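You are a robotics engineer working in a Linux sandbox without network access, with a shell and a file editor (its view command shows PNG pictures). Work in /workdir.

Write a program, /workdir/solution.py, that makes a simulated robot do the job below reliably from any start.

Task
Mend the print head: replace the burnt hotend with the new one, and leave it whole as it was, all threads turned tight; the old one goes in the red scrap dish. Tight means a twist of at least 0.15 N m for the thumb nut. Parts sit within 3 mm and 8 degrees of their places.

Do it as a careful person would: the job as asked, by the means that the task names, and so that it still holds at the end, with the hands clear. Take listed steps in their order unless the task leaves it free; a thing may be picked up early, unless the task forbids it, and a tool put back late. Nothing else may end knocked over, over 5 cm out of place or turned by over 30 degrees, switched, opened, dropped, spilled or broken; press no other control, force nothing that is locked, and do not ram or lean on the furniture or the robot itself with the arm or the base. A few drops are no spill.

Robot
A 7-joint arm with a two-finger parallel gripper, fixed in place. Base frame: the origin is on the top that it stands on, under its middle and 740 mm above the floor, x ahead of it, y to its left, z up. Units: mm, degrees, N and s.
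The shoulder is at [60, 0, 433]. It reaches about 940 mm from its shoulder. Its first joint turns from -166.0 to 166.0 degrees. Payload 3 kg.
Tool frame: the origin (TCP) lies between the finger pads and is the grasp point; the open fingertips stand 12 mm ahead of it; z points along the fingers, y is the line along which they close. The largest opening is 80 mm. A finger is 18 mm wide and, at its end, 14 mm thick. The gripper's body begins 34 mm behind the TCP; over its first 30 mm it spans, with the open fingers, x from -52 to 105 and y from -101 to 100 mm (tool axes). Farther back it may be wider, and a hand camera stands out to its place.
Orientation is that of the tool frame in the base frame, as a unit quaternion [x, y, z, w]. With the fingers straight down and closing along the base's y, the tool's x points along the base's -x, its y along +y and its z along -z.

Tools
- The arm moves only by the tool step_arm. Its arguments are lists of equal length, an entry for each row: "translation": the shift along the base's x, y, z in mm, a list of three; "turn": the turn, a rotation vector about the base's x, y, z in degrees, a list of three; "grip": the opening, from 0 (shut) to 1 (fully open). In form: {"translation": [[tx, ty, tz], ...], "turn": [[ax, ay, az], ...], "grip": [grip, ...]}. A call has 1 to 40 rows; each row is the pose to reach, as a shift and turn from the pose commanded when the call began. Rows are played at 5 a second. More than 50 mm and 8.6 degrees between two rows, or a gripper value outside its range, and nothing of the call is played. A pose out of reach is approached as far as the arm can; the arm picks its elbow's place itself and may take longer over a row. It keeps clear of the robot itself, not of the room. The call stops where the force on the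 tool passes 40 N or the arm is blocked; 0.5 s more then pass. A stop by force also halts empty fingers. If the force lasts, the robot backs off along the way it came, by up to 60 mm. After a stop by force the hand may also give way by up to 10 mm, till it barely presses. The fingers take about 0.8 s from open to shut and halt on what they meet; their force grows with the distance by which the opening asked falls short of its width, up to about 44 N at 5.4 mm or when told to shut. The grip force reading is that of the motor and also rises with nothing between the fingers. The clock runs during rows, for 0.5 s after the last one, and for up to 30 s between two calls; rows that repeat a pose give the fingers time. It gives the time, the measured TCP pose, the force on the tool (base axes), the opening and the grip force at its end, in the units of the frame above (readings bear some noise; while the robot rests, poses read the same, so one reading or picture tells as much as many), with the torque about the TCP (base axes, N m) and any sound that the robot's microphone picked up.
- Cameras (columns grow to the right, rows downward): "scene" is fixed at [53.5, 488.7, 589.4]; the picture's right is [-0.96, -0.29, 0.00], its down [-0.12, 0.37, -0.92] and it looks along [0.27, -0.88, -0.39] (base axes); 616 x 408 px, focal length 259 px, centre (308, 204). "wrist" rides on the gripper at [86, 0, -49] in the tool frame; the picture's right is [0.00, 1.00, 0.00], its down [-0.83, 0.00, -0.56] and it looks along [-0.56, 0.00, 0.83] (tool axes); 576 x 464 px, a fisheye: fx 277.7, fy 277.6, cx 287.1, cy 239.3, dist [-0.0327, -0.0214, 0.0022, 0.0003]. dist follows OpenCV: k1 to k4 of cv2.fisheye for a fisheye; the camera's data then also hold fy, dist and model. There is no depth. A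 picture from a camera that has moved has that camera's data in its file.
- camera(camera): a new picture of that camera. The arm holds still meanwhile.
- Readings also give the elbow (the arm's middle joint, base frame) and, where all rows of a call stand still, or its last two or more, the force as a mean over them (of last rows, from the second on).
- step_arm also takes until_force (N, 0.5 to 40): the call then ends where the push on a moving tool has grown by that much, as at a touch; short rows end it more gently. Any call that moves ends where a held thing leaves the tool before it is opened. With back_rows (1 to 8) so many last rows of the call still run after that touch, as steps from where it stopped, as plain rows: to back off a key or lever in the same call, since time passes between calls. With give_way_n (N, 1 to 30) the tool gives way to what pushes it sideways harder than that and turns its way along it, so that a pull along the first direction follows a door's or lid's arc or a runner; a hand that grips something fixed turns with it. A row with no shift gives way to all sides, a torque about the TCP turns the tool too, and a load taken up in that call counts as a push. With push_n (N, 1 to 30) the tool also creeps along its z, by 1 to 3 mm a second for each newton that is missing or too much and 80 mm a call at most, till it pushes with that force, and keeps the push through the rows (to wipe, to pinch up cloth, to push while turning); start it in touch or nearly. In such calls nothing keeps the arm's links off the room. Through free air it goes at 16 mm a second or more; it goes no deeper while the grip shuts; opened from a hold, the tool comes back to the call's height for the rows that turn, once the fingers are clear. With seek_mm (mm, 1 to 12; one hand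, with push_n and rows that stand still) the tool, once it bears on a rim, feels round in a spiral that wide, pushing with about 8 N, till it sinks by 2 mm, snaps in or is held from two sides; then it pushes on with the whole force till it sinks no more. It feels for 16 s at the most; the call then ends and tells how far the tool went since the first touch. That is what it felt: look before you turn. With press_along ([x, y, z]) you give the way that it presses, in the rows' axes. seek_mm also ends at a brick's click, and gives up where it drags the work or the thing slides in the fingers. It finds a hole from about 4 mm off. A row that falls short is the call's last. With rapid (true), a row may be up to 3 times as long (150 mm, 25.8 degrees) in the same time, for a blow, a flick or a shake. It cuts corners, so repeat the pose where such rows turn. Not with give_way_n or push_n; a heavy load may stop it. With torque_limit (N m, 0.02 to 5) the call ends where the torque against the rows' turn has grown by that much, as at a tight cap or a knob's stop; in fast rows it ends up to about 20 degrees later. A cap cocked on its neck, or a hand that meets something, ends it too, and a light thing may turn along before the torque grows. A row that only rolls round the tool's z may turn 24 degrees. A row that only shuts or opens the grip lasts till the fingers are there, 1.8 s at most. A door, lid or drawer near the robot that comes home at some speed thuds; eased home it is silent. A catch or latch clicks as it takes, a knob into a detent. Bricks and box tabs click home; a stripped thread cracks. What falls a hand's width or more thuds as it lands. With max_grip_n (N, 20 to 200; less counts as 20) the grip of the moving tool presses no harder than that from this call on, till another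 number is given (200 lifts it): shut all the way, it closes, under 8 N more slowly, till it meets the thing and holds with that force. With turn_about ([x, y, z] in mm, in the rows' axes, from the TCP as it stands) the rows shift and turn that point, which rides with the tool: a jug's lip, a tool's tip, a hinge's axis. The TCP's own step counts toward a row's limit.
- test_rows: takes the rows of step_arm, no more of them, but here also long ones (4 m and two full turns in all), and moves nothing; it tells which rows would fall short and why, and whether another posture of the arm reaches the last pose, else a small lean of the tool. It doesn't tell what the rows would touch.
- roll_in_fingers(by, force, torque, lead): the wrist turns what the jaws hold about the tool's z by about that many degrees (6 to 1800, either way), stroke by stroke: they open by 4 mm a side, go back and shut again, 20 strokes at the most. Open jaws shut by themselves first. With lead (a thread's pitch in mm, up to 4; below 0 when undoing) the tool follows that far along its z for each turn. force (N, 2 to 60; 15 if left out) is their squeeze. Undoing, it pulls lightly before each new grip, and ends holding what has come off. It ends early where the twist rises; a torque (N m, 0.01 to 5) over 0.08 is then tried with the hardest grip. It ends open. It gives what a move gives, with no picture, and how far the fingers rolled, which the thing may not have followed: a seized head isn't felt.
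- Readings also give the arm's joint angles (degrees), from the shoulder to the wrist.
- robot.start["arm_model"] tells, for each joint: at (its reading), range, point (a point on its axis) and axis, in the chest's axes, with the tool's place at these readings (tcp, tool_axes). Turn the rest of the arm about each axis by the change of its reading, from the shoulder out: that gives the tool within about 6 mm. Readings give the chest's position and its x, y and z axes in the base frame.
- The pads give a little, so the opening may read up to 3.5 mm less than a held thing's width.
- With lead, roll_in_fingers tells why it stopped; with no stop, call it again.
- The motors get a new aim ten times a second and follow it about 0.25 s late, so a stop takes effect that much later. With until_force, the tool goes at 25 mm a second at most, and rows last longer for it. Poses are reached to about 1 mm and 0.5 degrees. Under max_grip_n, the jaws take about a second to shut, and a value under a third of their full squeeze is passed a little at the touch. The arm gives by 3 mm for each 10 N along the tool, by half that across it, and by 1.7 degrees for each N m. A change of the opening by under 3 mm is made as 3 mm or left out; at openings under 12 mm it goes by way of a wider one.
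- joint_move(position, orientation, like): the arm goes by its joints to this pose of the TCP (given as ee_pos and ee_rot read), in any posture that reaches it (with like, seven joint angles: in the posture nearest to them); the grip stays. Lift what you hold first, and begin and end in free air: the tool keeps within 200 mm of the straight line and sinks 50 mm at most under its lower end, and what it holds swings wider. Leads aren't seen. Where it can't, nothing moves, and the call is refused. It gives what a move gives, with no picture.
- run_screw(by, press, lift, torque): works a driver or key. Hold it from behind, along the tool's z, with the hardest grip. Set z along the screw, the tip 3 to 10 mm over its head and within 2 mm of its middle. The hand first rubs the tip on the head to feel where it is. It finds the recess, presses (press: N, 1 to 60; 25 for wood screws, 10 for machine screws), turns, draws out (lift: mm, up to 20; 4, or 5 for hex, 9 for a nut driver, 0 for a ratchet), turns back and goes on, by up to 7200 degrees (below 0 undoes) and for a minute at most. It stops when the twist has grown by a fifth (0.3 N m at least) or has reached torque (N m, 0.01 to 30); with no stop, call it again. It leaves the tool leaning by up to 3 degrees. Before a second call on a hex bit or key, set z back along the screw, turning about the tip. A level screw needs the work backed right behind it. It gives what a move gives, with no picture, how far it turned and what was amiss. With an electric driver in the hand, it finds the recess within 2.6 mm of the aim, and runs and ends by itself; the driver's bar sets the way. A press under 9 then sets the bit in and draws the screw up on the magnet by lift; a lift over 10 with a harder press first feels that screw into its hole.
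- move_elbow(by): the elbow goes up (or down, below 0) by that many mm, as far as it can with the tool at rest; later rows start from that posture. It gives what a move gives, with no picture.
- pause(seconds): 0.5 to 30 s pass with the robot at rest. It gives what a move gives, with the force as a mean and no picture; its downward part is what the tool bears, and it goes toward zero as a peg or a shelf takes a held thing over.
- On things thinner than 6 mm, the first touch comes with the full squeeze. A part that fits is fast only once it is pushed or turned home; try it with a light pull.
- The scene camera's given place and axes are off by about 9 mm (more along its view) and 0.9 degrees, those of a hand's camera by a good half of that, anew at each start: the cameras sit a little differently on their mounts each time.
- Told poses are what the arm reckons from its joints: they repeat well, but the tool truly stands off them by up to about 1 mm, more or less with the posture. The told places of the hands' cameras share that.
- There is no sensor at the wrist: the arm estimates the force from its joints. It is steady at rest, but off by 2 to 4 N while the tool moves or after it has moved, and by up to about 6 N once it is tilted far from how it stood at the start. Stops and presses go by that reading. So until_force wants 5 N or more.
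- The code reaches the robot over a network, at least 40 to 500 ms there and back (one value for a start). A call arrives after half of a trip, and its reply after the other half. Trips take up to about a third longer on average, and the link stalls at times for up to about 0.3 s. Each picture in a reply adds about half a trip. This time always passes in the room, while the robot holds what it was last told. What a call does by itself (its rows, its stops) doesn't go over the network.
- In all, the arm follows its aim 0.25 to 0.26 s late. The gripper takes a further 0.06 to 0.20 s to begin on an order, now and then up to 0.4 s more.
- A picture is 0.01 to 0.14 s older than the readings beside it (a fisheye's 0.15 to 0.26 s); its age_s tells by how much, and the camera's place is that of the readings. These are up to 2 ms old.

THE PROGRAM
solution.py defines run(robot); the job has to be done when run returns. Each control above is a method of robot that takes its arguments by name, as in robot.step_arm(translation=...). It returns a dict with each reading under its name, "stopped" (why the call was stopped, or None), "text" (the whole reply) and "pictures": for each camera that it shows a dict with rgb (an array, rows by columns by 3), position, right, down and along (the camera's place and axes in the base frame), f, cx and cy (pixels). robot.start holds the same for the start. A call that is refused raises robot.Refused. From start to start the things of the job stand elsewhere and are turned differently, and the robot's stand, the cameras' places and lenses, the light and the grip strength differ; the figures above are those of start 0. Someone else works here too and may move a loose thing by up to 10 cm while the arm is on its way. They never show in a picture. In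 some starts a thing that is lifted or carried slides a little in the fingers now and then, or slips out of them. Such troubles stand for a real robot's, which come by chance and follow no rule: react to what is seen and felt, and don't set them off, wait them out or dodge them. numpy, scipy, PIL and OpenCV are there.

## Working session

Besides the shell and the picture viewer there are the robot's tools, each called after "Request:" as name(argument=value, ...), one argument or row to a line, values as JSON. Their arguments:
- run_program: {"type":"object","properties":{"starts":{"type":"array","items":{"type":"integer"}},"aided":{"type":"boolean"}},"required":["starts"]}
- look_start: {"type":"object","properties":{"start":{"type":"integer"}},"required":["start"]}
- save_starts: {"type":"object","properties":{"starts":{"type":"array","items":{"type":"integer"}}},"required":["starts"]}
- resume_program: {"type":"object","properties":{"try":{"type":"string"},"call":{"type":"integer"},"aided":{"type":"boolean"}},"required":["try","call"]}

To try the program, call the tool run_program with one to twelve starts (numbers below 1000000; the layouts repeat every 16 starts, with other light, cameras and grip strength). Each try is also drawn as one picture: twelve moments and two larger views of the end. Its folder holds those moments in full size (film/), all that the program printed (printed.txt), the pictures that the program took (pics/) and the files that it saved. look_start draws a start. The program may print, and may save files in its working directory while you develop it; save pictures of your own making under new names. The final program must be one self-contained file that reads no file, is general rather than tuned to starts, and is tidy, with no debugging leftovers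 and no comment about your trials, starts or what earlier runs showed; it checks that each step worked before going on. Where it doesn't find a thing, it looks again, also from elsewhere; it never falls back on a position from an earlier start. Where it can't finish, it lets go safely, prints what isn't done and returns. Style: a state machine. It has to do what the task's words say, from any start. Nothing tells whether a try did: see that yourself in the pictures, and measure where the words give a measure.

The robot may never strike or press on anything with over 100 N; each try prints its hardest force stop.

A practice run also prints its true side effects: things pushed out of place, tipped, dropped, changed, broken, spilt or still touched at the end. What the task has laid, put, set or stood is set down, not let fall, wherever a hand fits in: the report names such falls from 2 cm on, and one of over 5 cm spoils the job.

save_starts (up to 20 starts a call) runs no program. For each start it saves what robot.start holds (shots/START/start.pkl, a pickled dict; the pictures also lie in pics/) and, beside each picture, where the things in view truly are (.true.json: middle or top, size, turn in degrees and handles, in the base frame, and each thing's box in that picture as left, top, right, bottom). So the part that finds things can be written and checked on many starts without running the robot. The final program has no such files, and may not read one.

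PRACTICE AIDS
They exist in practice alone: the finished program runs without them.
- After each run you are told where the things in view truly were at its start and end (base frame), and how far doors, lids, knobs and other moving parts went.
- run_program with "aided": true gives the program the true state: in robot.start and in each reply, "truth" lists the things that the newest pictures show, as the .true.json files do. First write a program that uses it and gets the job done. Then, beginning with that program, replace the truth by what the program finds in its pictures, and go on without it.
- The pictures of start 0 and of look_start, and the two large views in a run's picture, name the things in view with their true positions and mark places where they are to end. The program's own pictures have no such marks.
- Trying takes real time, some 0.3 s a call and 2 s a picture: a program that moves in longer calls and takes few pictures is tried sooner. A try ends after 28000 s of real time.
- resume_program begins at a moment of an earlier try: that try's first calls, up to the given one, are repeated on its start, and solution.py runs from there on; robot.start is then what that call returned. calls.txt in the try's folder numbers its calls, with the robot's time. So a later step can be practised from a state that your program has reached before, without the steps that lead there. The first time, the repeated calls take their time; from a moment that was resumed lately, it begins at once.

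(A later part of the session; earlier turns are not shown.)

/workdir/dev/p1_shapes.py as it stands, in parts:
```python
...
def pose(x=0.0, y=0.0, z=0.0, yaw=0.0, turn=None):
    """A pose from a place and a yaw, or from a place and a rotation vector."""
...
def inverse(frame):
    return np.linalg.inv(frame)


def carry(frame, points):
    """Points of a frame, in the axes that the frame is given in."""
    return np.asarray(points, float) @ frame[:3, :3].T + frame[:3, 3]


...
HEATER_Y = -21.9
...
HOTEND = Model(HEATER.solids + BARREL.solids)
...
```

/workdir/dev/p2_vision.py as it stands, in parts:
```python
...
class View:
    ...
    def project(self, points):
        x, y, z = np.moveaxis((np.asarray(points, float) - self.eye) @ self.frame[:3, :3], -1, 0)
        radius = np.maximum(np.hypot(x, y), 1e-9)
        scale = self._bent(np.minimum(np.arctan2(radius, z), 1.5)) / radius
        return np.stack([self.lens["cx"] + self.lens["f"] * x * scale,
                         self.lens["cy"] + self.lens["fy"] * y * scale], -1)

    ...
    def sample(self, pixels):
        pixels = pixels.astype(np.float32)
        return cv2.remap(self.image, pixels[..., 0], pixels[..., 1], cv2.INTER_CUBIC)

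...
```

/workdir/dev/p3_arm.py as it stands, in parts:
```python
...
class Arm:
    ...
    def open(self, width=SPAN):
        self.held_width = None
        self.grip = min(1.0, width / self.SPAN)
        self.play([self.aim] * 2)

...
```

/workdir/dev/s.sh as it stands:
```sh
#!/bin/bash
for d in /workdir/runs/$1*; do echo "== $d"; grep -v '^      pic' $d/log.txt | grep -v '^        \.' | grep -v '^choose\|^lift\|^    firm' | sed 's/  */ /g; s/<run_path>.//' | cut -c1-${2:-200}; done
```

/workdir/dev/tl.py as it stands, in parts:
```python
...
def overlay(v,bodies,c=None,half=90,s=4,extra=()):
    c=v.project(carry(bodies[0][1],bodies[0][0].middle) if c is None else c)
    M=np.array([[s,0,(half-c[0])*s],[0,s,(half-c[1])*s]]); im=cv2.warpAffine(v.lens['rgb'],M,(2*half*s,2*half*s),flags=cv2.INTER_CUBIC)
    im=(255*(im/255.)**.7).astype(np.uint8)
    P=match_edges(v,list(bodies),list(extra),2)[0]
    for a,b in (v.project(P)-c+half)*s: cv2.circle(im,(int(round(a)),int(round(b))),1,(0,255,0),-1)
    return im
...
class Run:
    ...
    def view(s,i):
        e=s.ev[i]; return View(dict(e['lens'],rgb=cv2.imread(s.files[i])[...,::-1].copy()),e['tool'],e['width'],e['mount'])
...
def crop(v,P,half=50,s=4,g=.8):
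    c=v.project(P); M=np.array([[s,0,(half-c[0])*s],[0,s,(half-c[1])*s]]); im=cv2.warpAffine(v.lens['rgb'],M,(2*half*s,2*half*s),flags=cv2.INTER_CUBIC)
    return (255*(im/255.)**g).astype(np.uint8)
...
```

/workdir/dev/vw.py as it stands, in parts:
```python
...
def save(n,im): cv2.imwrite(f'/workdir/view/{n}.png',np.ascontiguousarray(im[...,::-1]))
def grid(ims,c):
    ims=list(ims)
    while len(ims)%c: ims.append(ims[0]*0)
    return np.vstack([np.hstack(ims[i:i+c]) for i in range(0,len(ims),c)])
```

```bash
cd /workdir/dev; ./s.sh 030_start6 170 | grep -v 'reviewed\|0.0 0.0 UNSURE' | sed -n '140,$p' | awk '/^ sight/{ if ($0 !~ /new hotend/) next } {print}' | cut -c1-170 | head -150
```

```text
 sight new hotend [ 101.16 -160.41 -0.19 0. -0. 59.64] 0.64 0.75 
 gripped new hotend [-0.03 -0.1 0.1 0. -0. -0. ] 20.6 [ 0.4 0.2 -0.8]
insert new hotend call 175 t 617.1
 held new hotend [ 0.62 0.45 -0.13 0.08 -4.1 -0.14] vs usual [ 0.86 0.32 -0.4 -0.05 -4.31 0.03] 0.63 0.67 
TROUBLE Trouble: it has to be taken anew
recover new hotend call 178 t 622.3
park new hotend call 180 t 627.4
 held new hotend [-0.09 0.21 0.57 -0.22 0.03 0.4 ] vs usual [ 0.73 0.53 0.16 -0.29 -4.28 0.42] 0.59 0.64 
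 down [ -49.63 -241.26 -0.05 -0.81 -4.32 -14.72]
pick_up new hotend call 186 t 646.5
 sight new hotend [ -49.77 -242.1 -0.09 0. 0. -14.33] 0.69 0.83 
 sight new hotend [ -49.85 -242.34 -0.12 0. 0. -14.79] 0.63 0.78 
 gripped new hotend [-0.09 0.05 -0.1 0. 0. 0. ] 20.6 [-0.4 -0.2 -1.4]
insert new hotend call 198 t 677.6
 held new hotend [ 0.15 0.92 -0.1 -0.03 -0.06 -0.03] vs usual [ 0.28 0.68 -0.6 -0.01 -0.31 -0.09] 0.59 0.66 
DROP new hotend at [ -1. -15. 130.] out
TROUBLE Trouble: it has slipped out of the fingers (test)
recover new hotend call 204 t 690.8
 dropped at [ -6.91 -129.52 39.99 -0.43 -0.38 16.2 ]
locate new hotend call 206 t 693.8
 sight new hotend [ -4.24 -1.44 38.41 -16.28 26.87 168.49] 0.4 0.81 askew won; lying NONE
pick_up new hotend call 211 t 701.5
 sight new hotend [-18.37 1.18 48.26 128.28 4.44 105.66] 0.35 0.82 askew won; lying NONE
make_room new hotend call 214 t 717.4
shove new hotend call 214 t 717.4
 shove [-18.37 1.18 48.26 128.28 4.44 105.66] [ 25.61 -1.58 52.41 -127.28 127.28 0.01] [-140. 0. -0.]
TROUBLE Trouble: it was hemmed in, and has been pushed
recover new hotend call 220 t 741.2
locate new hotend call 221 t 742.7
 sight new hotend [-185.51 -49.99 10.15 0.01 84. 0.01] 0.57 0.81 | askew [-185.53 -49.71 10.36 1.27 85.11 0.8 ] 0.58 0.81 
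pick_up new hotend call 227 t 750.9
 sight new hotend [-185.85 -49.62 10.92 0.51 90. -0.5 ] 0.57 0.82 
 sight new hotend [-185.9 -50.38 10.95 0.97 90. -0.97] 0.53 0.86 
 gripped new hotend [-0. -0.07 0.07 0. 0. -0. ] 67.2 [ 0.5 -0.7 -1.1]
insert new hotend call 239 t 797.0
TROUBLE Trouble: it has to be taken anew
recover new hotend call 239 t 797.0
park new hotend call 241 t 800.0
 held new hotend [ 2.68 0.31 0.89 -0.03 -8.08 -0.53] vs usual [ 0.71 -2.96 0.53 -37.01 36.05 84.02] 0.51 0.48 
 held new hotend [ 0.06 0.06 0.18 -0.21 -0.05 -0.21] vs usual [ 0.65 -2.79 0.62 -37.18 35.78 83.92] 0.53 0.49 
TROUBLE Trouble: the arm has fallen short
recover new hotend call 246 t 819.6
park new hotend call 248 t 822.8
 held new hotend [-0.12 0.05 0. -0.07 -0.07 -0.19] vs usual [ 0.59 -2.87 0.7 -37.23 35.6 83.78] 0.54 0.48 
TROUBLE Trouble: it has not come down where it should
recover new hotend call 253 t 834.0
TROUBLE Trouble: the arm has fallen short
recover new hotend call 254 t 836.1
TROUBLE Trouble: the arm has fallen short
recover new hotend call 257 t 840.6
locate new hotend call 258 t 842.3
 sight new hotend [-108.92 -219.38 21.8 -55.5 -163.2 -3.89] 0.56 0.72 | askew [-109.03 -219.33 21.88 -55.34 -163.95 -3.67] 0.56 0.72 
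pick_up new hotend call 264 t 854.3
 sight new hotend [-110.98 -218.16 21.84 -57.48 -170.57 -0. ] 0.67 0.79 
 sight new hotend [-101.58 -225.34 11.8 -31.31 -92.2 -28.2 ] 0.57 0.85 
 sight new hotend [-109.65 -219.19 21.49 -55.93 -165.07 -2.94] 0.56 0.81 
 sight new hotend [-109.87 -218.98 21.57 -56.19 -166.99 -1.97] 0.56 0.8 
 gripped new hotend [-0.43 0.24 -0.13 -0. 0. -0. ] 67.2 [-1.4 -2.4 -1.6]
insert new hotend call 281 t 922.2
TROUBLE Trouble: it has to be taken anew
recover new hotend call 281 t 922.2
park new hotend call 283 t 925.5
 held new hotend [ 0.01 0.94 0.43 -0.49 0.08 0.26] vs usual [ 0.03 -2.67 15.99 -105.11 -104.29 -37.57] 0.47 0.53 
 down [ -59.05 -241.81 19.24 -148.31 -19.02 -86.09]
pick_up new hotend call 290 t 946.3
 sight new hotend [ -59.2 -241.26 -0.09 -0. 0. -164.97] 0.57 0.67 
 sight new hotend [ -59.37 -243.18 -0.28 -0. 0.01 -164.9 ] 0.57 0.57 
 gripped new hotend [-0. -0. -0. 0. -0. 0.] 20.8 [ 0.3 0.3 -2.8]
insert new hotend call 303 t 979.1
 held new hotend [-1.87 0.05 -0.02 -0.04 8.04 -0.07] vs usual [-1.41 0.26 -0.16 -0.43 8.17 -0.21] 0.53 0.64 
TROUBLE Trouble: it has to be taken anew
recover new hotend call 307 t 987.2
park new hotend call 309 t 992.3
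 held new hotend [-0.22 -0.06 -0.15 0.01 0. -0.05] vs usual [-1.65 0.2 -0.27 -0.42 8.17 -0.25] 0.46 0.62 
 down [ -51.5 -240.54 -0.38 0.62 8.29 -15.37]
locate fan duct call 315 t 1010.3
pick_up new hotend call 321 t 1018.7
 sight new hotend [ -40.21 -244.9 9.73 -11.03 -83.48 -12.25] 0.49 0.81 
 sight new hotend [ -40.49 -245.71 9.01 -11.31 -83.45 -12.57] 0.47 0.63 
 gripped new hotend [ 0.23 -0.42 -0.31 0. 0. 0. ] 67.2 [-1.5 0.4 -0.9]
insert new hotend call 333 t 1061.6
TROUBLE Trouble: it has to be taken anew
recover new hotend call 333 t 1061.6
park new hotend call 335 t 1064.8
 held new hotend [-1.29 0.76 -1.11 -1.02 3.36 -0.22] vs usual [ 0.9 12.99 2.49 45.85 -47.1 80.25] 0.53 0.65 
 down [ -96.9 -240.42 2.67 -1.08 -17.66 -0.4 ]
pick_up new hotend call 341 t 1082.1
 sight new hotend [ -96.04 -239.99 -0.09 0. 0. 1.84] 0.59 0.76 
 sight new hotend [ -96.05 -239.46 -0.1 0.01 0. 1.48] 0.65 0.79 
 gripped new hotend [-0.01 -0.07 0.02 -0.49 0.3 -0. ] 20.6 [-0.7 0.3 -0.4]
insert new hotend call 354 t 1115.3
 held new hotend [-0.07 0.23 -0.25 0.06 -0. 0.07] vs usual [-0.21 0.45 -0.73 -0.13 0.17 -0.13] 0.6 0.68 
 tried [-0. -0. 0. -0.] -> [ 0.05 -0.36 5.26 -0.15] [-1.4 -2.3 4. ]
 tried [-0. 2. 0. -0.] -> [0.12 2.22 5.15 0.32] [-1. -1.8 4. ]
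 tried [-0. -2. -0. -0.] -> [ 0.14 -1.77 4.96 0.32] [-0.9 -1.6 1.1]
 tried [-0. 4. 0. -0.] -> [-0.02 3.95 5.16 -0.04] [-2.1 -4.5 3.6]
 tried [-0. -4. 0. -0.] -> [ 0.17 -3.85 4.85 0.32] [ 0.5 -2.6 4.6]
TROUBLE Trouble: its neck does not find the rib
recover new hotend call 375 t 1148.2
park new hotend call 377 t 1151.8
 held new hotend [ 0.27 -0.29 -0.14 0.13 -0.04 0.1 ] vs usual [ 0.06 0.16 -0.87 -0. 0.12 -0.03] 0.55 0.64 
 down [ -49.79 -241.72 -0.99 0.06 0.02 -14.92]
pick_up new hotend call 383 t 1171.2
 sight new hotend [ -50.11 -241.98 -0.07 0. 0. -14.45] 0.71 0.83 
 sight new hotend [ -49.96 -242.02 -0.1 0. 0. -14.92] 0.63 0.79 
 gripped new hotend [ 0.09 -0.05 0. -0. -0. 0. ] 20.6 [ 0. -0.4 -0.7]
insert new hotend call 395 t 1202.3
 held new hotend [-0.06 0.13 -0.42 -0.05 -0.01 -0.16] vs usual [ 0.06 0.04 -0.51 0.05 0.04 -0.09] 0.62 0.67 
 tried [-0. -0. 0. -0.] -> [-0.55 0.49 3.29 0.1 ] [-1. -1.7 -2.5]
 walls [ 1.04 -0.38 1.04] [-0.3 1.04 3.2 0.01 0.15 0.1 ]
 seated new hotend [-0.1 1.14 -0.81 0.12 0.19 0.1 ] from goal [-0.1 1.14 -0.81 0.12 0.19 0.1 ] [-0.6 -1.9 0. ]
verify new hotend call 410 t 1230.1
 checked new hotend [-0.02 0.51 0.27 0.03 0.03 0.07] 0.53 0.81 
pick_up clamp call 418 t 1239.9
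 gripped clamp [-0. -0. 0.1 0. 0. -0. ] 15.4 [-0.8 -0.6 -1.4]
insert clamp call 431 t 1272.1
 held clamp [-1.12 -0.03 -0.09 -0.01 -0.11 -0.39] vs usual [-1.17 -0.09 0.3 -0.16 0.1 -0.59] 0.63 0.8 
DROP clamp at [-39. -41. 130.] in
TROUBLE Trouble: it has slipped out of the fingers (test)
recover clamp call 438 t 1285.5
 dropped at [-1.34 24.29 40. -0.14 -0.15 -0.71]
locate clamp call 440 t 1288.5
pick_up clamp call 445 t 1299.2
make_room clamp call 448 t 1310.7
shove clamp call 448 t 1310.7
 shove [ 71.85 -94.39 0.01 0. 0. -48.04] [ 54.35 -56.14 22.1 -142.8 109.58 0. ] [ 40.12 -149.72 -0. ]
TROUBLE Trouble: it was hemmed in, and has been pushed
recover clamp call 454 t 1335.5
locate clamp call 455 t 1337.2
pick_up clamp call 461 t 1347.7
 gripped clamp [ 0.1 0.07 -0.08 0. -0. -0. ] 15.4 [-1. -0.9 -2.1]
insert clamp call 477 t 1393.1
TROUBLE Trouble: it has to be taken anew
recover clamp call 477 t 1393.1
park clamp call 479 t 1396.3
 held clamp [-3.34 -0.13 4.98 0.37 18.34 0.58] vs usual [ 1.03 -0.09 13.48 0.93 155.02 -0.21] 0.76 0.81 
 held clamp [-0.03 -0.33 -0.13 -0.01 -0.02 -0.1 ] vs usual [ 1.01 -0.42 13.6 0.79 155. -0.22] 0.75 0.82 
 down [ -93.22 -163.22 30.15 -145.16 39.76 71.92]
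pick_up clamp call 487 t 1415.2
 gripped clamp [-0.03 -0.1 0. -0. -0. -0. ] 15.6 [ 0.2 -0.5 -1.1]
insert clamp call 500 t 1441.9
 held clamp [-2.23 -0.36 3.18 -0.31 -1.98 -0.53] vs usual [-2.34 -0.46 3.23 -0.1 -2.23 -0.48] 0.63 0.89 
TROUBLE Trouble: it has to be taken anew
recover clamp call 503 t 1448.1
park clamp call 505 t 1451.9
 held clamp [-0.22 0.28 0.39 -0.07 -0.19 0.36] vs usual [-2.58 -0.18 3.61 -0.18 -2.43 -0.12] 0.53 0.89 
 down [ -99.65 -159.48 5.4 0.42 -2.52 29.78]
pick_up clamp call 511 t 1468.6
TROUBLE Trouble: the arm has fallen short
recover clamp call 517 t 1478.9
```

```bash
cd /workdir/dev; cat > /tmp/a.py <<'E'
exec(open('/workdir/dev/tl.py').read())
r=Run('030_start6')
ims=[]
for i,e in enumerate(r.ev):
    if e['part']=='new hotend' and e['state'] in('insert',) :
        v=r.view(i); f=v.tool@e['hold']; print(i,e['call'],e['state'])
        ims.append(crop(v,carry(f,(0,-20,11)),half=70,s=3))
save('a',grid(ims,3))
E
python /tmp/a.py; cat vw.py
```

```text
38 178 insert
42 201 insert
62 307 insert
71 357 insert
75 398 insert
import numpy as np, cv2, pickle, sys
def proj(pic,P):
    P=np.asarray(P,float)-pic['position']
    x=P@pic['right']; y=P@pic['down']; z=P@pic['along']
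    if pic.get('model')=='fisheye':
        r=np.hypot(x,y); th=np.arctan2(r,z); k=pic['dist']; t2=th*th
        td=th*(1+t2*(k[0]+t2*(k[1]+t2*(k[2]+t2*k[3]))))/np.maximum(r,1e-9)
        return np.stack([pic['cx']+pic['f']*x*td,pic['cy']+pic['fy']*y*td],-1)
    return np.stack([pic['cx']+pic['f']*x/z,pic['cy']+pic['f']*y/z],-1)
def plane(pic,o,ex,ey,w,h,s):
    u,v=np.meshgrid((np.arange(int(w*s))+.5)/s-w/2,h/2-(np.arange(int(h*s))+.5)/s)
    P=np.array(o,float)+u[...,None]*np.array(ex)+v[...,None]*np.array(ey)
    m=proj(pic,P).astype(np.float32)
    return cv2.remap(pic['rgb'],m[...,0],m[...,1],cv2.INTER_CUBIC)
def zoom(pic,P,half=110,s=4,gamma=1):
    u,v=proj(pic,P)
    M=np.array([[s,0,(half-u)*s],[0,s,(half-v)*s]])
    im=cv2.warpAffine(pic['rgb'],M,(2*half*s,2*half*s),flags=cv2.INTER_CUBIC)
    return (255*(im/255.)**gamma).astype(np.uint8)
def load(f): return pickle.load(open(f,'rb'))
def save(n,im): cv2.imwrite(f'/workdir/view/{n}.png',np.ascontiguousarray(im[...,::-1]))
def grid(ims,c):
    ims=list(ims)
    while len(ims)%c: ims.append(ims[0]*0)
    return np.vstack([np.hstack(ims[i:i+c]) for i in range(0,len(ims),c)])
```

View /workdir/view/a.png

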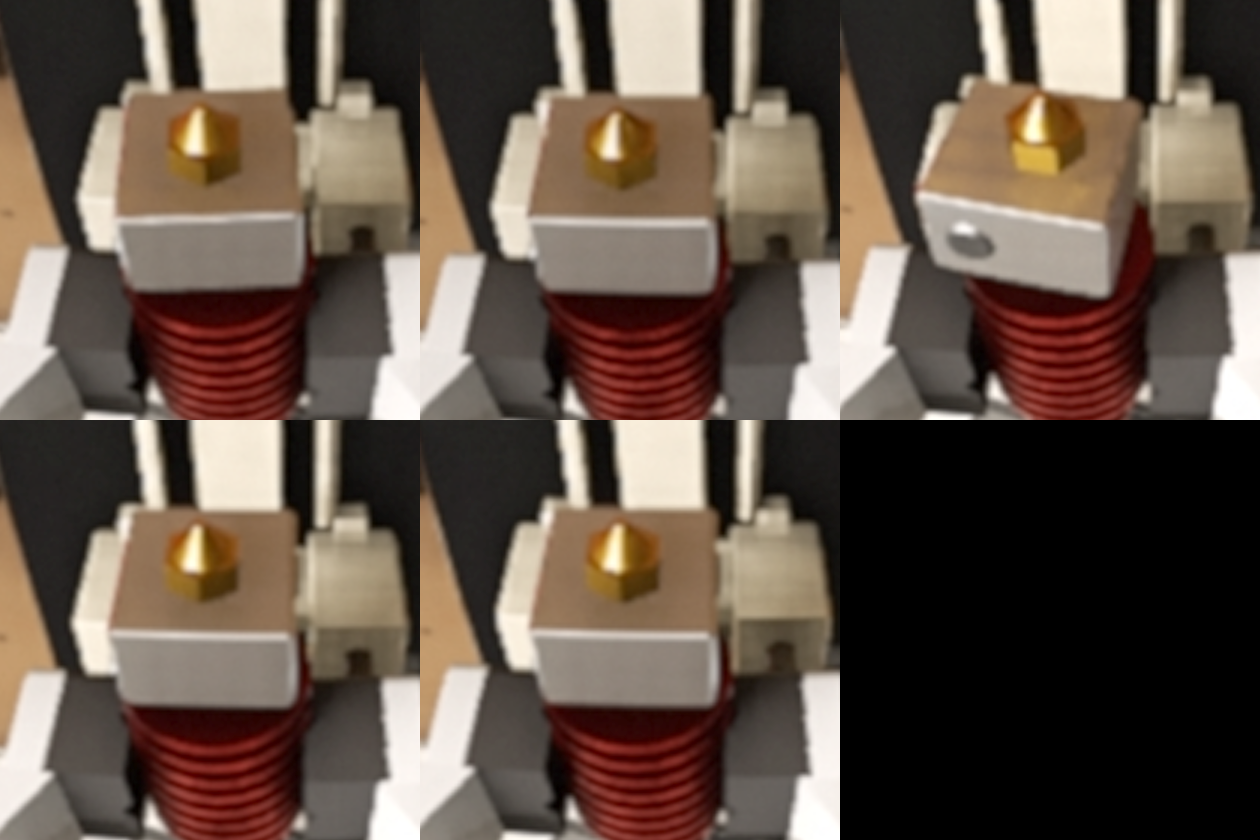

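```bash
cd /workdir/runs; ls 030_start6 030_start6/pics | head -20; cat > /tmp/a.py <<'E'
import glob,json
f=sorted(glob.glob('/workdir/runs/030_start6/pics/*.json'))
print(len(f)); print(open(f[70]).read()[:1500])
E
python /tmp/a.py; du -sh /workdir/runs; df -h /workdir | tail -1
```

```text
030_start6:
calls.txt
events.pkl
film
film.png
log.txt
pics
printed.txt
saves.pkl
solution.py

030_start6/pics:
000_scene.json
000_scene.png
000_wrist.json
000_wrist.png
004_wrist.json
004_wrist.png
007_wrist.json
007_wrist.png
105
{"position": [224.8, 302.6, 223.4], "right": [-0.7077, 0.7065, -0.0016], "down": [0.7001, 0.701, -0.1358], "along": [-0.0949, -0.0972, -0.9907], "f": 277.7, "cx": 287.1, "cy": 239.3, "fy": 277.6, "dist": [-0.0327, -0.0214, 0.0022, 0.0003], "model": "fisheye", "age_s": 0.21}
1.2G	/workdir/runs
/dev/vda        252G  2.7G   79G   4% /
```

```bash
cd /workdir/dev; cat > /tmp/a.py <<'E'
exec(open('/workdir/dev/tl.py').read())
ims=[]
def marks(v,f):
    eye=carry(inverse(f),v.eye)
    k=max(range(4),key=lambda k: (pose(turn=(0,90*k,0))[:3,2])@(eye-(0,HEATER_Y,9.25)))
    face=f@pose(0,HEATER_Y,9.25,turn=(0,90*k,0))@pose(z=9.1)
    e=carry(inverse(face),v.eye)
    G=np.dstack(np.meshgrid(np.arange(-7.5,7.6,.5),np.arange(-3.5,3.6,.5),[0]))
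    L=v.sample(v.project(carry(face,G)))[...,1]
    big=np.dstack(np.meshgrid(np.arange(-11,11,.1),np.arange(-7,7,.1),[0]))
    im=np.clip(v.sample(v.project(carry(face,big))),0,255).astype(np.uint8).copy()
    c=[L[:,s].std()/L[:,s].mean() for s in (slice(0,13),slice(18,31))]
    cv2.putText(im,'%d %.2f %.2f'%(k,*c),(3,14),0,.5,(0,255,0),1); cv2.putText(im,'d%d a%d'%(np.linalg.norm(e),np.degrees(np.arccos(e[2]/np.linalg.norm(e)))),(3,134),0,.5,(0,255,0),1)
    return im
for name in ('030_start6','030_start10','028_start15','030_start13'):
  r=Run(name)
  for i,e in enumerate(r.ev[:-1]):
    if e['part']=='new hotend' and e['state'] in('insert','pick_up','verify') :
        v=r.view(i); n=r.ev[i+1]
        f=v.tool@e['hold'] if e['hold'] is not None else n['things']['new hotend'][0] if n['hold'] is None else e['things']['new hotend'][0]
        im=marks(v,f); cv2.putText(im,'%s %d'%(name[-2:],i),(150,134),0,.5,(255,255,0),1); ims.append(im)
print(len(ims)); save('a',grid(ims[:72],8))
E
python /tmp/a.py
```

```text
58
```

View /workdir/view/a.png

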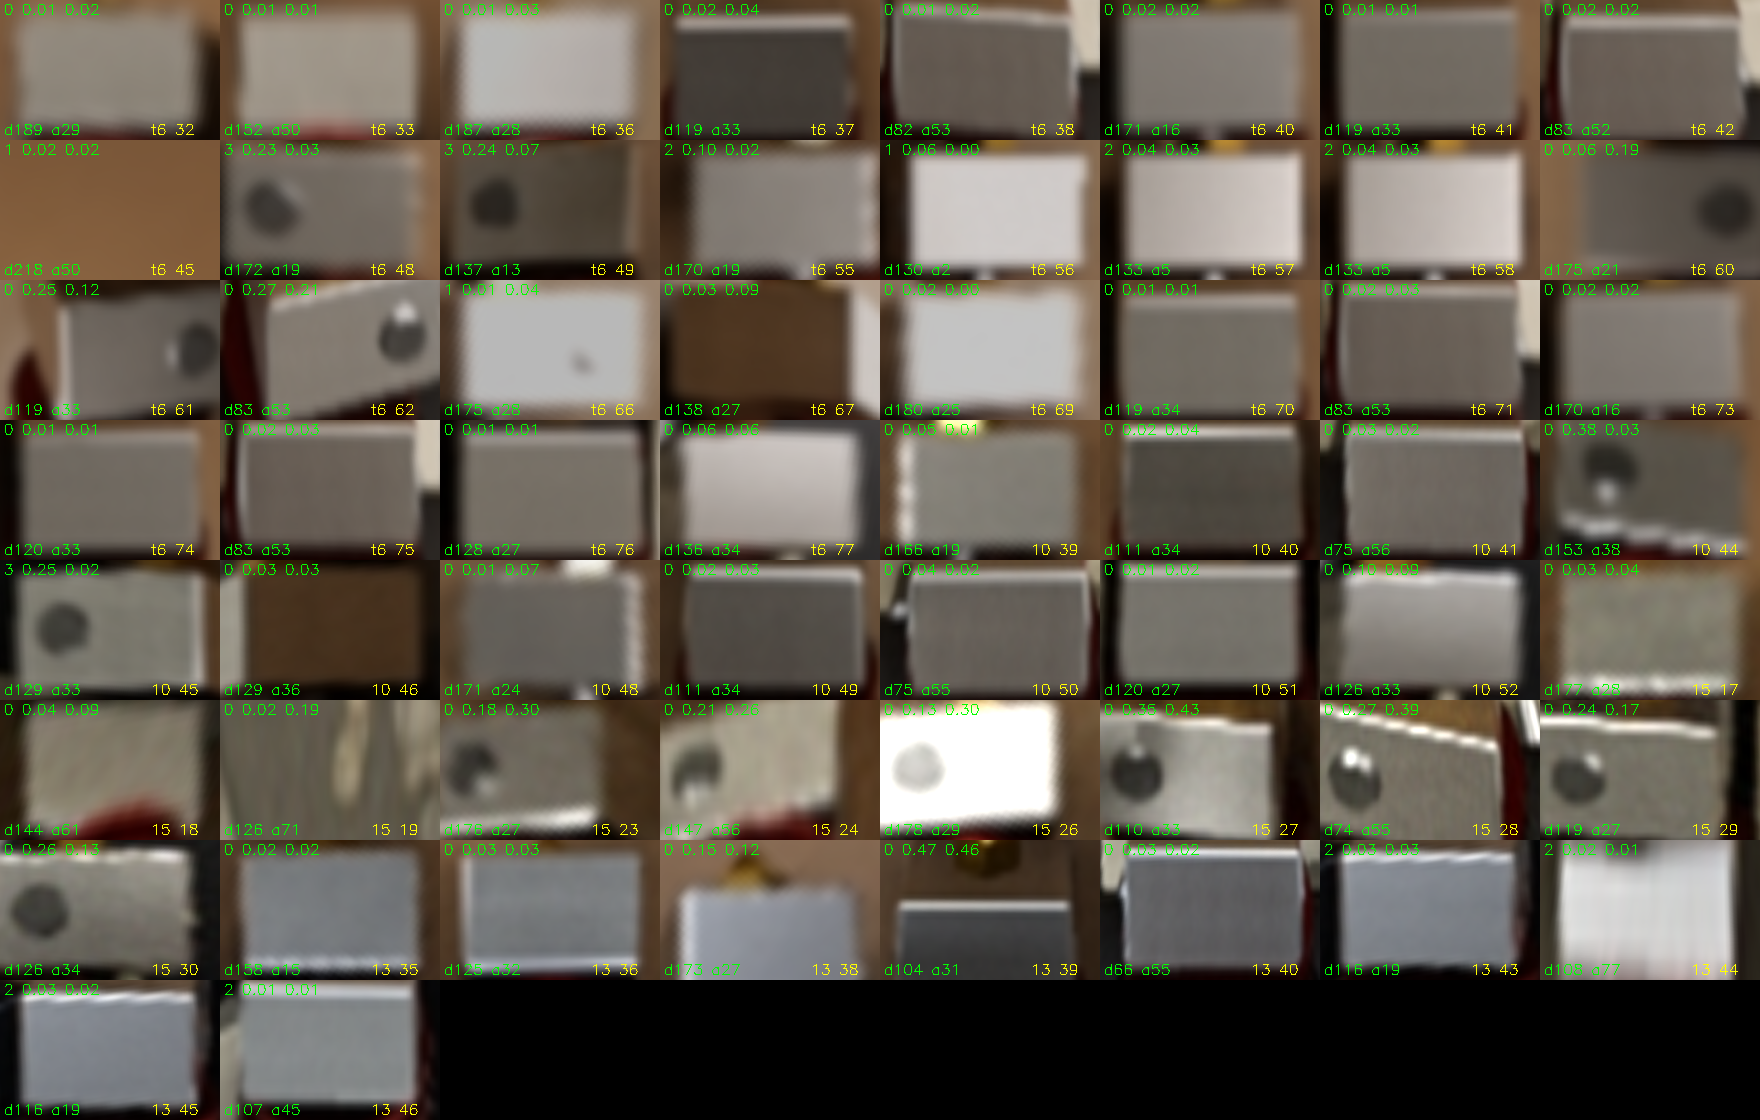

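```bash
cd /workdir/dev; sed 's/  */ /g' ../runs/030_start13/log.txt | grep -v '^ \.\|^choose\|^lift\|reviewed' | awk '/^ sight/{ if ($0 !~ /new hotend/) next } {print}' | awk '/pic 34 /{p=1} p' | cut -c1-170 | head -70
```

```text
 pic 34 call 156
 sight new hotend [-70.32 67.22 12.17 -13.63 95.29 12.28] 0.37 0.8 
pick_up new hotend call 156 t 604.8
 pic 35 call 159
 sight new hotend [ -63.28 83.9 -0.18 -0. 0.02 -167.84] 0.67 0.86 
 pic 36 call 162
 sight new hotend [ -63.45 83.87 -0.44 -0. -0. -168.14] 0.77 0.91 
 gripped new hotend [-0.2 -0.2 0.18 -0.12 0.02 -0.44] 20.7 [0.2 0.1 3.5]
insert new hotend call 167 t 638.6
TROUBLE <run_path>.Trouble: it has to be taken anew
recover new hotend call 167 t 638.6
park new hotend call 169 t 642.0
 pic 37 call 172
 firm [ 0.78 -0.53 -0.1 0.12 -0.05 0.42] 0.34 0.88 moved [ 0.78 0.71 -0.2 -0.22 -0.08 0.57] 0.64 0.89
 held new hotend [ 0.78 0.71 -0.2 -0.22 -0.08 0.57] vs usual [ -0.77 -1.31 -3.37 0.05 22.3 -178.36] 0.64 0.89 
 down [-198.97 -159.54 -0.08 -0.31 -0.18 60.27]
pick_up new hotend call 176 t 662.3
 pic 38 call 180
 sight new hotend [-195.52 -160.94 -0.3 0. -0. 60.53] 0.64 0.8 
 pic 39 call 183
 sight new hotend [-199.87 -159.08 0.14 0.01 0. 60.44] 0.77 0.78 
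 gripped new hotend [ 0. 0. 0.1 -0. -0. -0. ] 20.7 [-0.8 -0.5 -0.4]
insert new hotend call 189 t 699.6
 pic 40 call 192
 firm [ 0.18 0.42 -0.34 0.06 -0.02 0.2 ] 0.72 0.65 moved [ 0.18 0.49 -0.37 0.11 -0.06 0.23] 0.73 0.65
 held new hotend [ 0.18 0.42 -0.34 0.06 -0.02 0.2 ] vs usual [-0.07 0.43 0.2 -0.02 0.22 0.28] 0.72 0.65 
DROP new hotend at [ 3. -16. 130.] in
TROUBLE <run_path>.Trouble: it has slipped out of the fingers (test)
recover new hotend call 196 t 715.5
 dropped at [-0.34 0.47 40. 0.08 0.01 0.35]
locate new hotend call 198 t 718.5
 pic 41 call 201
 pic 42 call 203
 sight new hotend [ 14.28 -18.29 60.58 -31.41 173.48 1.24] 0.63 0.87 askew won; lying NONE
pick_up new hotend call 203 t 726.3
 pic 43 call 206
 firm [ 0.83 -0.22 -0.09 0.01 -4.01 -0.32] 0.72 0.9 moved [ 0.55 -0.29 -0.26 0.18 -2.4 -0.27] 0.74 0.89
 sight new hotend [ 13.58 -18.79 60.61 -31.17 169.5 2.25] 0.72 0.9 askew won; lying NONE
 pic 44 call 210
 firm [ 0.31 0.16 -0.13 -0.25 -0.16 -0.12] 0.5 0.12 moved [ 0.99 1.28 -0.09 -1.6 -1.6 -0.95] 0.52 0.11
 sight new hotend NONE
 pic 45 call 214
 firm [ 0.14 0.06 0.04 -0.01 0.02 0.01] 0.72 0.89 moved [ 0.44 0.32 0.54 -0.39 -1.03 0.13] 0.72 0.89
 sight new hotend [ 13.43 -18.78 60.55 -31.16 169.52 2.26] 0.72 0.89 askew won; lying NONE
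 pic 46 call 217
 firm [ 0.13 -0.33 -0.09 -0.04 -0.07 0.21] 0.73 0.75 moved [ 0.45 -0.52 -0.23 -0.02 -1.81 0.02] 0.74 0.75
 sight new hotend [ 13.42 -19.14 60.63 -30.84 169.52 2.37] 0.73 0.75 askew won; lying NONE
 gripped new hotend [-0.01 0. -0.1 0. 0. 0. ] 20.7 [ 0.1 -1.9 1.1]
insert new hotend call 222 t 779.1
TROUBLE <run_path>.Trouble: it has to be taken anew
recover new hotend call 222 t 779.1
park new hotend call 224 t 782.5
 pic 47 call 226
 firm [ 0.44 0.36 -0.28 -0.19 -0.04 -0.29] 0.57 0.51 moved [ 0.57 0.99 -0.18 -1.58 -0.67 -0.38] 0.57 0.49
 held new hotend [ 0.44 0.36 -0.28 -0.19 -0.04 -0.29] vs usual [ -0.27 11.26 20.39 -0.24 179.56 -10.16] 0.57 0.51 
 pic 48 call 228
 firm [-0.13 -0.04 0.14 -0.07 -0.01 0.09] 0.51 0.46 moved [ 0.07 1.05 0.41 -1.66 -0.93 0.13] 0.53 0.44
 held new hotend [-0.13 -0.04 0.14 -0.07 -0.01 0.09] vs usual [ -0.13 11.2 20.26 -0.1 179.55 -10.05] 0.51 0.46 
 pic 49 call 231
 firm [ 0.3 0.23 0.1 -0.23 -0.08 -0.32] 0.53 0.46 moved [ 0.65 3.51 0.73 -2.37 -1.17 -0.16] 0.53 0.45
 held new hotend [ 0.3 0.23 0.1 -0.23 -0.08 -0.32] vs usual [ -0.43 11.42 20.13 -0.6 179.51 -9.68] 0.53 0.46 
 pic 50 call 233
 firm [-0.44 -0.07 0. -0.23 -0.07 0.05] 0.52 0.49 moved [-0.15 3.28 0.6 -2.52 -1.35 0.19] 0.52 0.47
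 held new hotend [-0.44 -0.07 0. -0.23 -0.07 0.05] vs usual [ 0.01 11.35 20.14 -0.54 179.46 -9.31] 0.52 0.49 
 pic 51 call 235
 firm [ 0.14 -0.05 0.07 -0.14 -0.11 -0.52] 0.57 0.52 moved [ 0.2 0.1 -0.02 -0.92 -0.61 -0.64] 0.57 0.5
 held new hotend [ 0.14 -0.05 0.07 -0.14 -0.11 -0.52] vs usual [ -0.14 11.29 20.08 -1.36 179.38 -9.1 ] 0.57 0.52 
TROUBLE <run_path>.Trouble: there is no room to put it down
recover new hotend call 235 t 822.3
park new hotend call 237 t 830.3
```

```bash
cd /workdir/dev; cat > /tmp/a.py <<'E'
exec(open('/workdir/dev/tl.py').read())
r=Run('030_start13'); ims=[]
for i in (36,38,39,40,43,44,45,46):
    e=r.ev[i]; n=r.ev[i+1]; v=r.view(i)
    f=v.tool@e['hold'] if e['hold'] is not None else n['things']['new hotend'][0] if n['hold'] is None else e['things']['new hotend'][0]
    ims.append(overlay(v,[(HOTEND,f)],c=carry(f,(0,-8,11)),half=75,s=3))
save('a',grid(ims,4))
E
python /tmp/a.py
```

```text
(no output)
```

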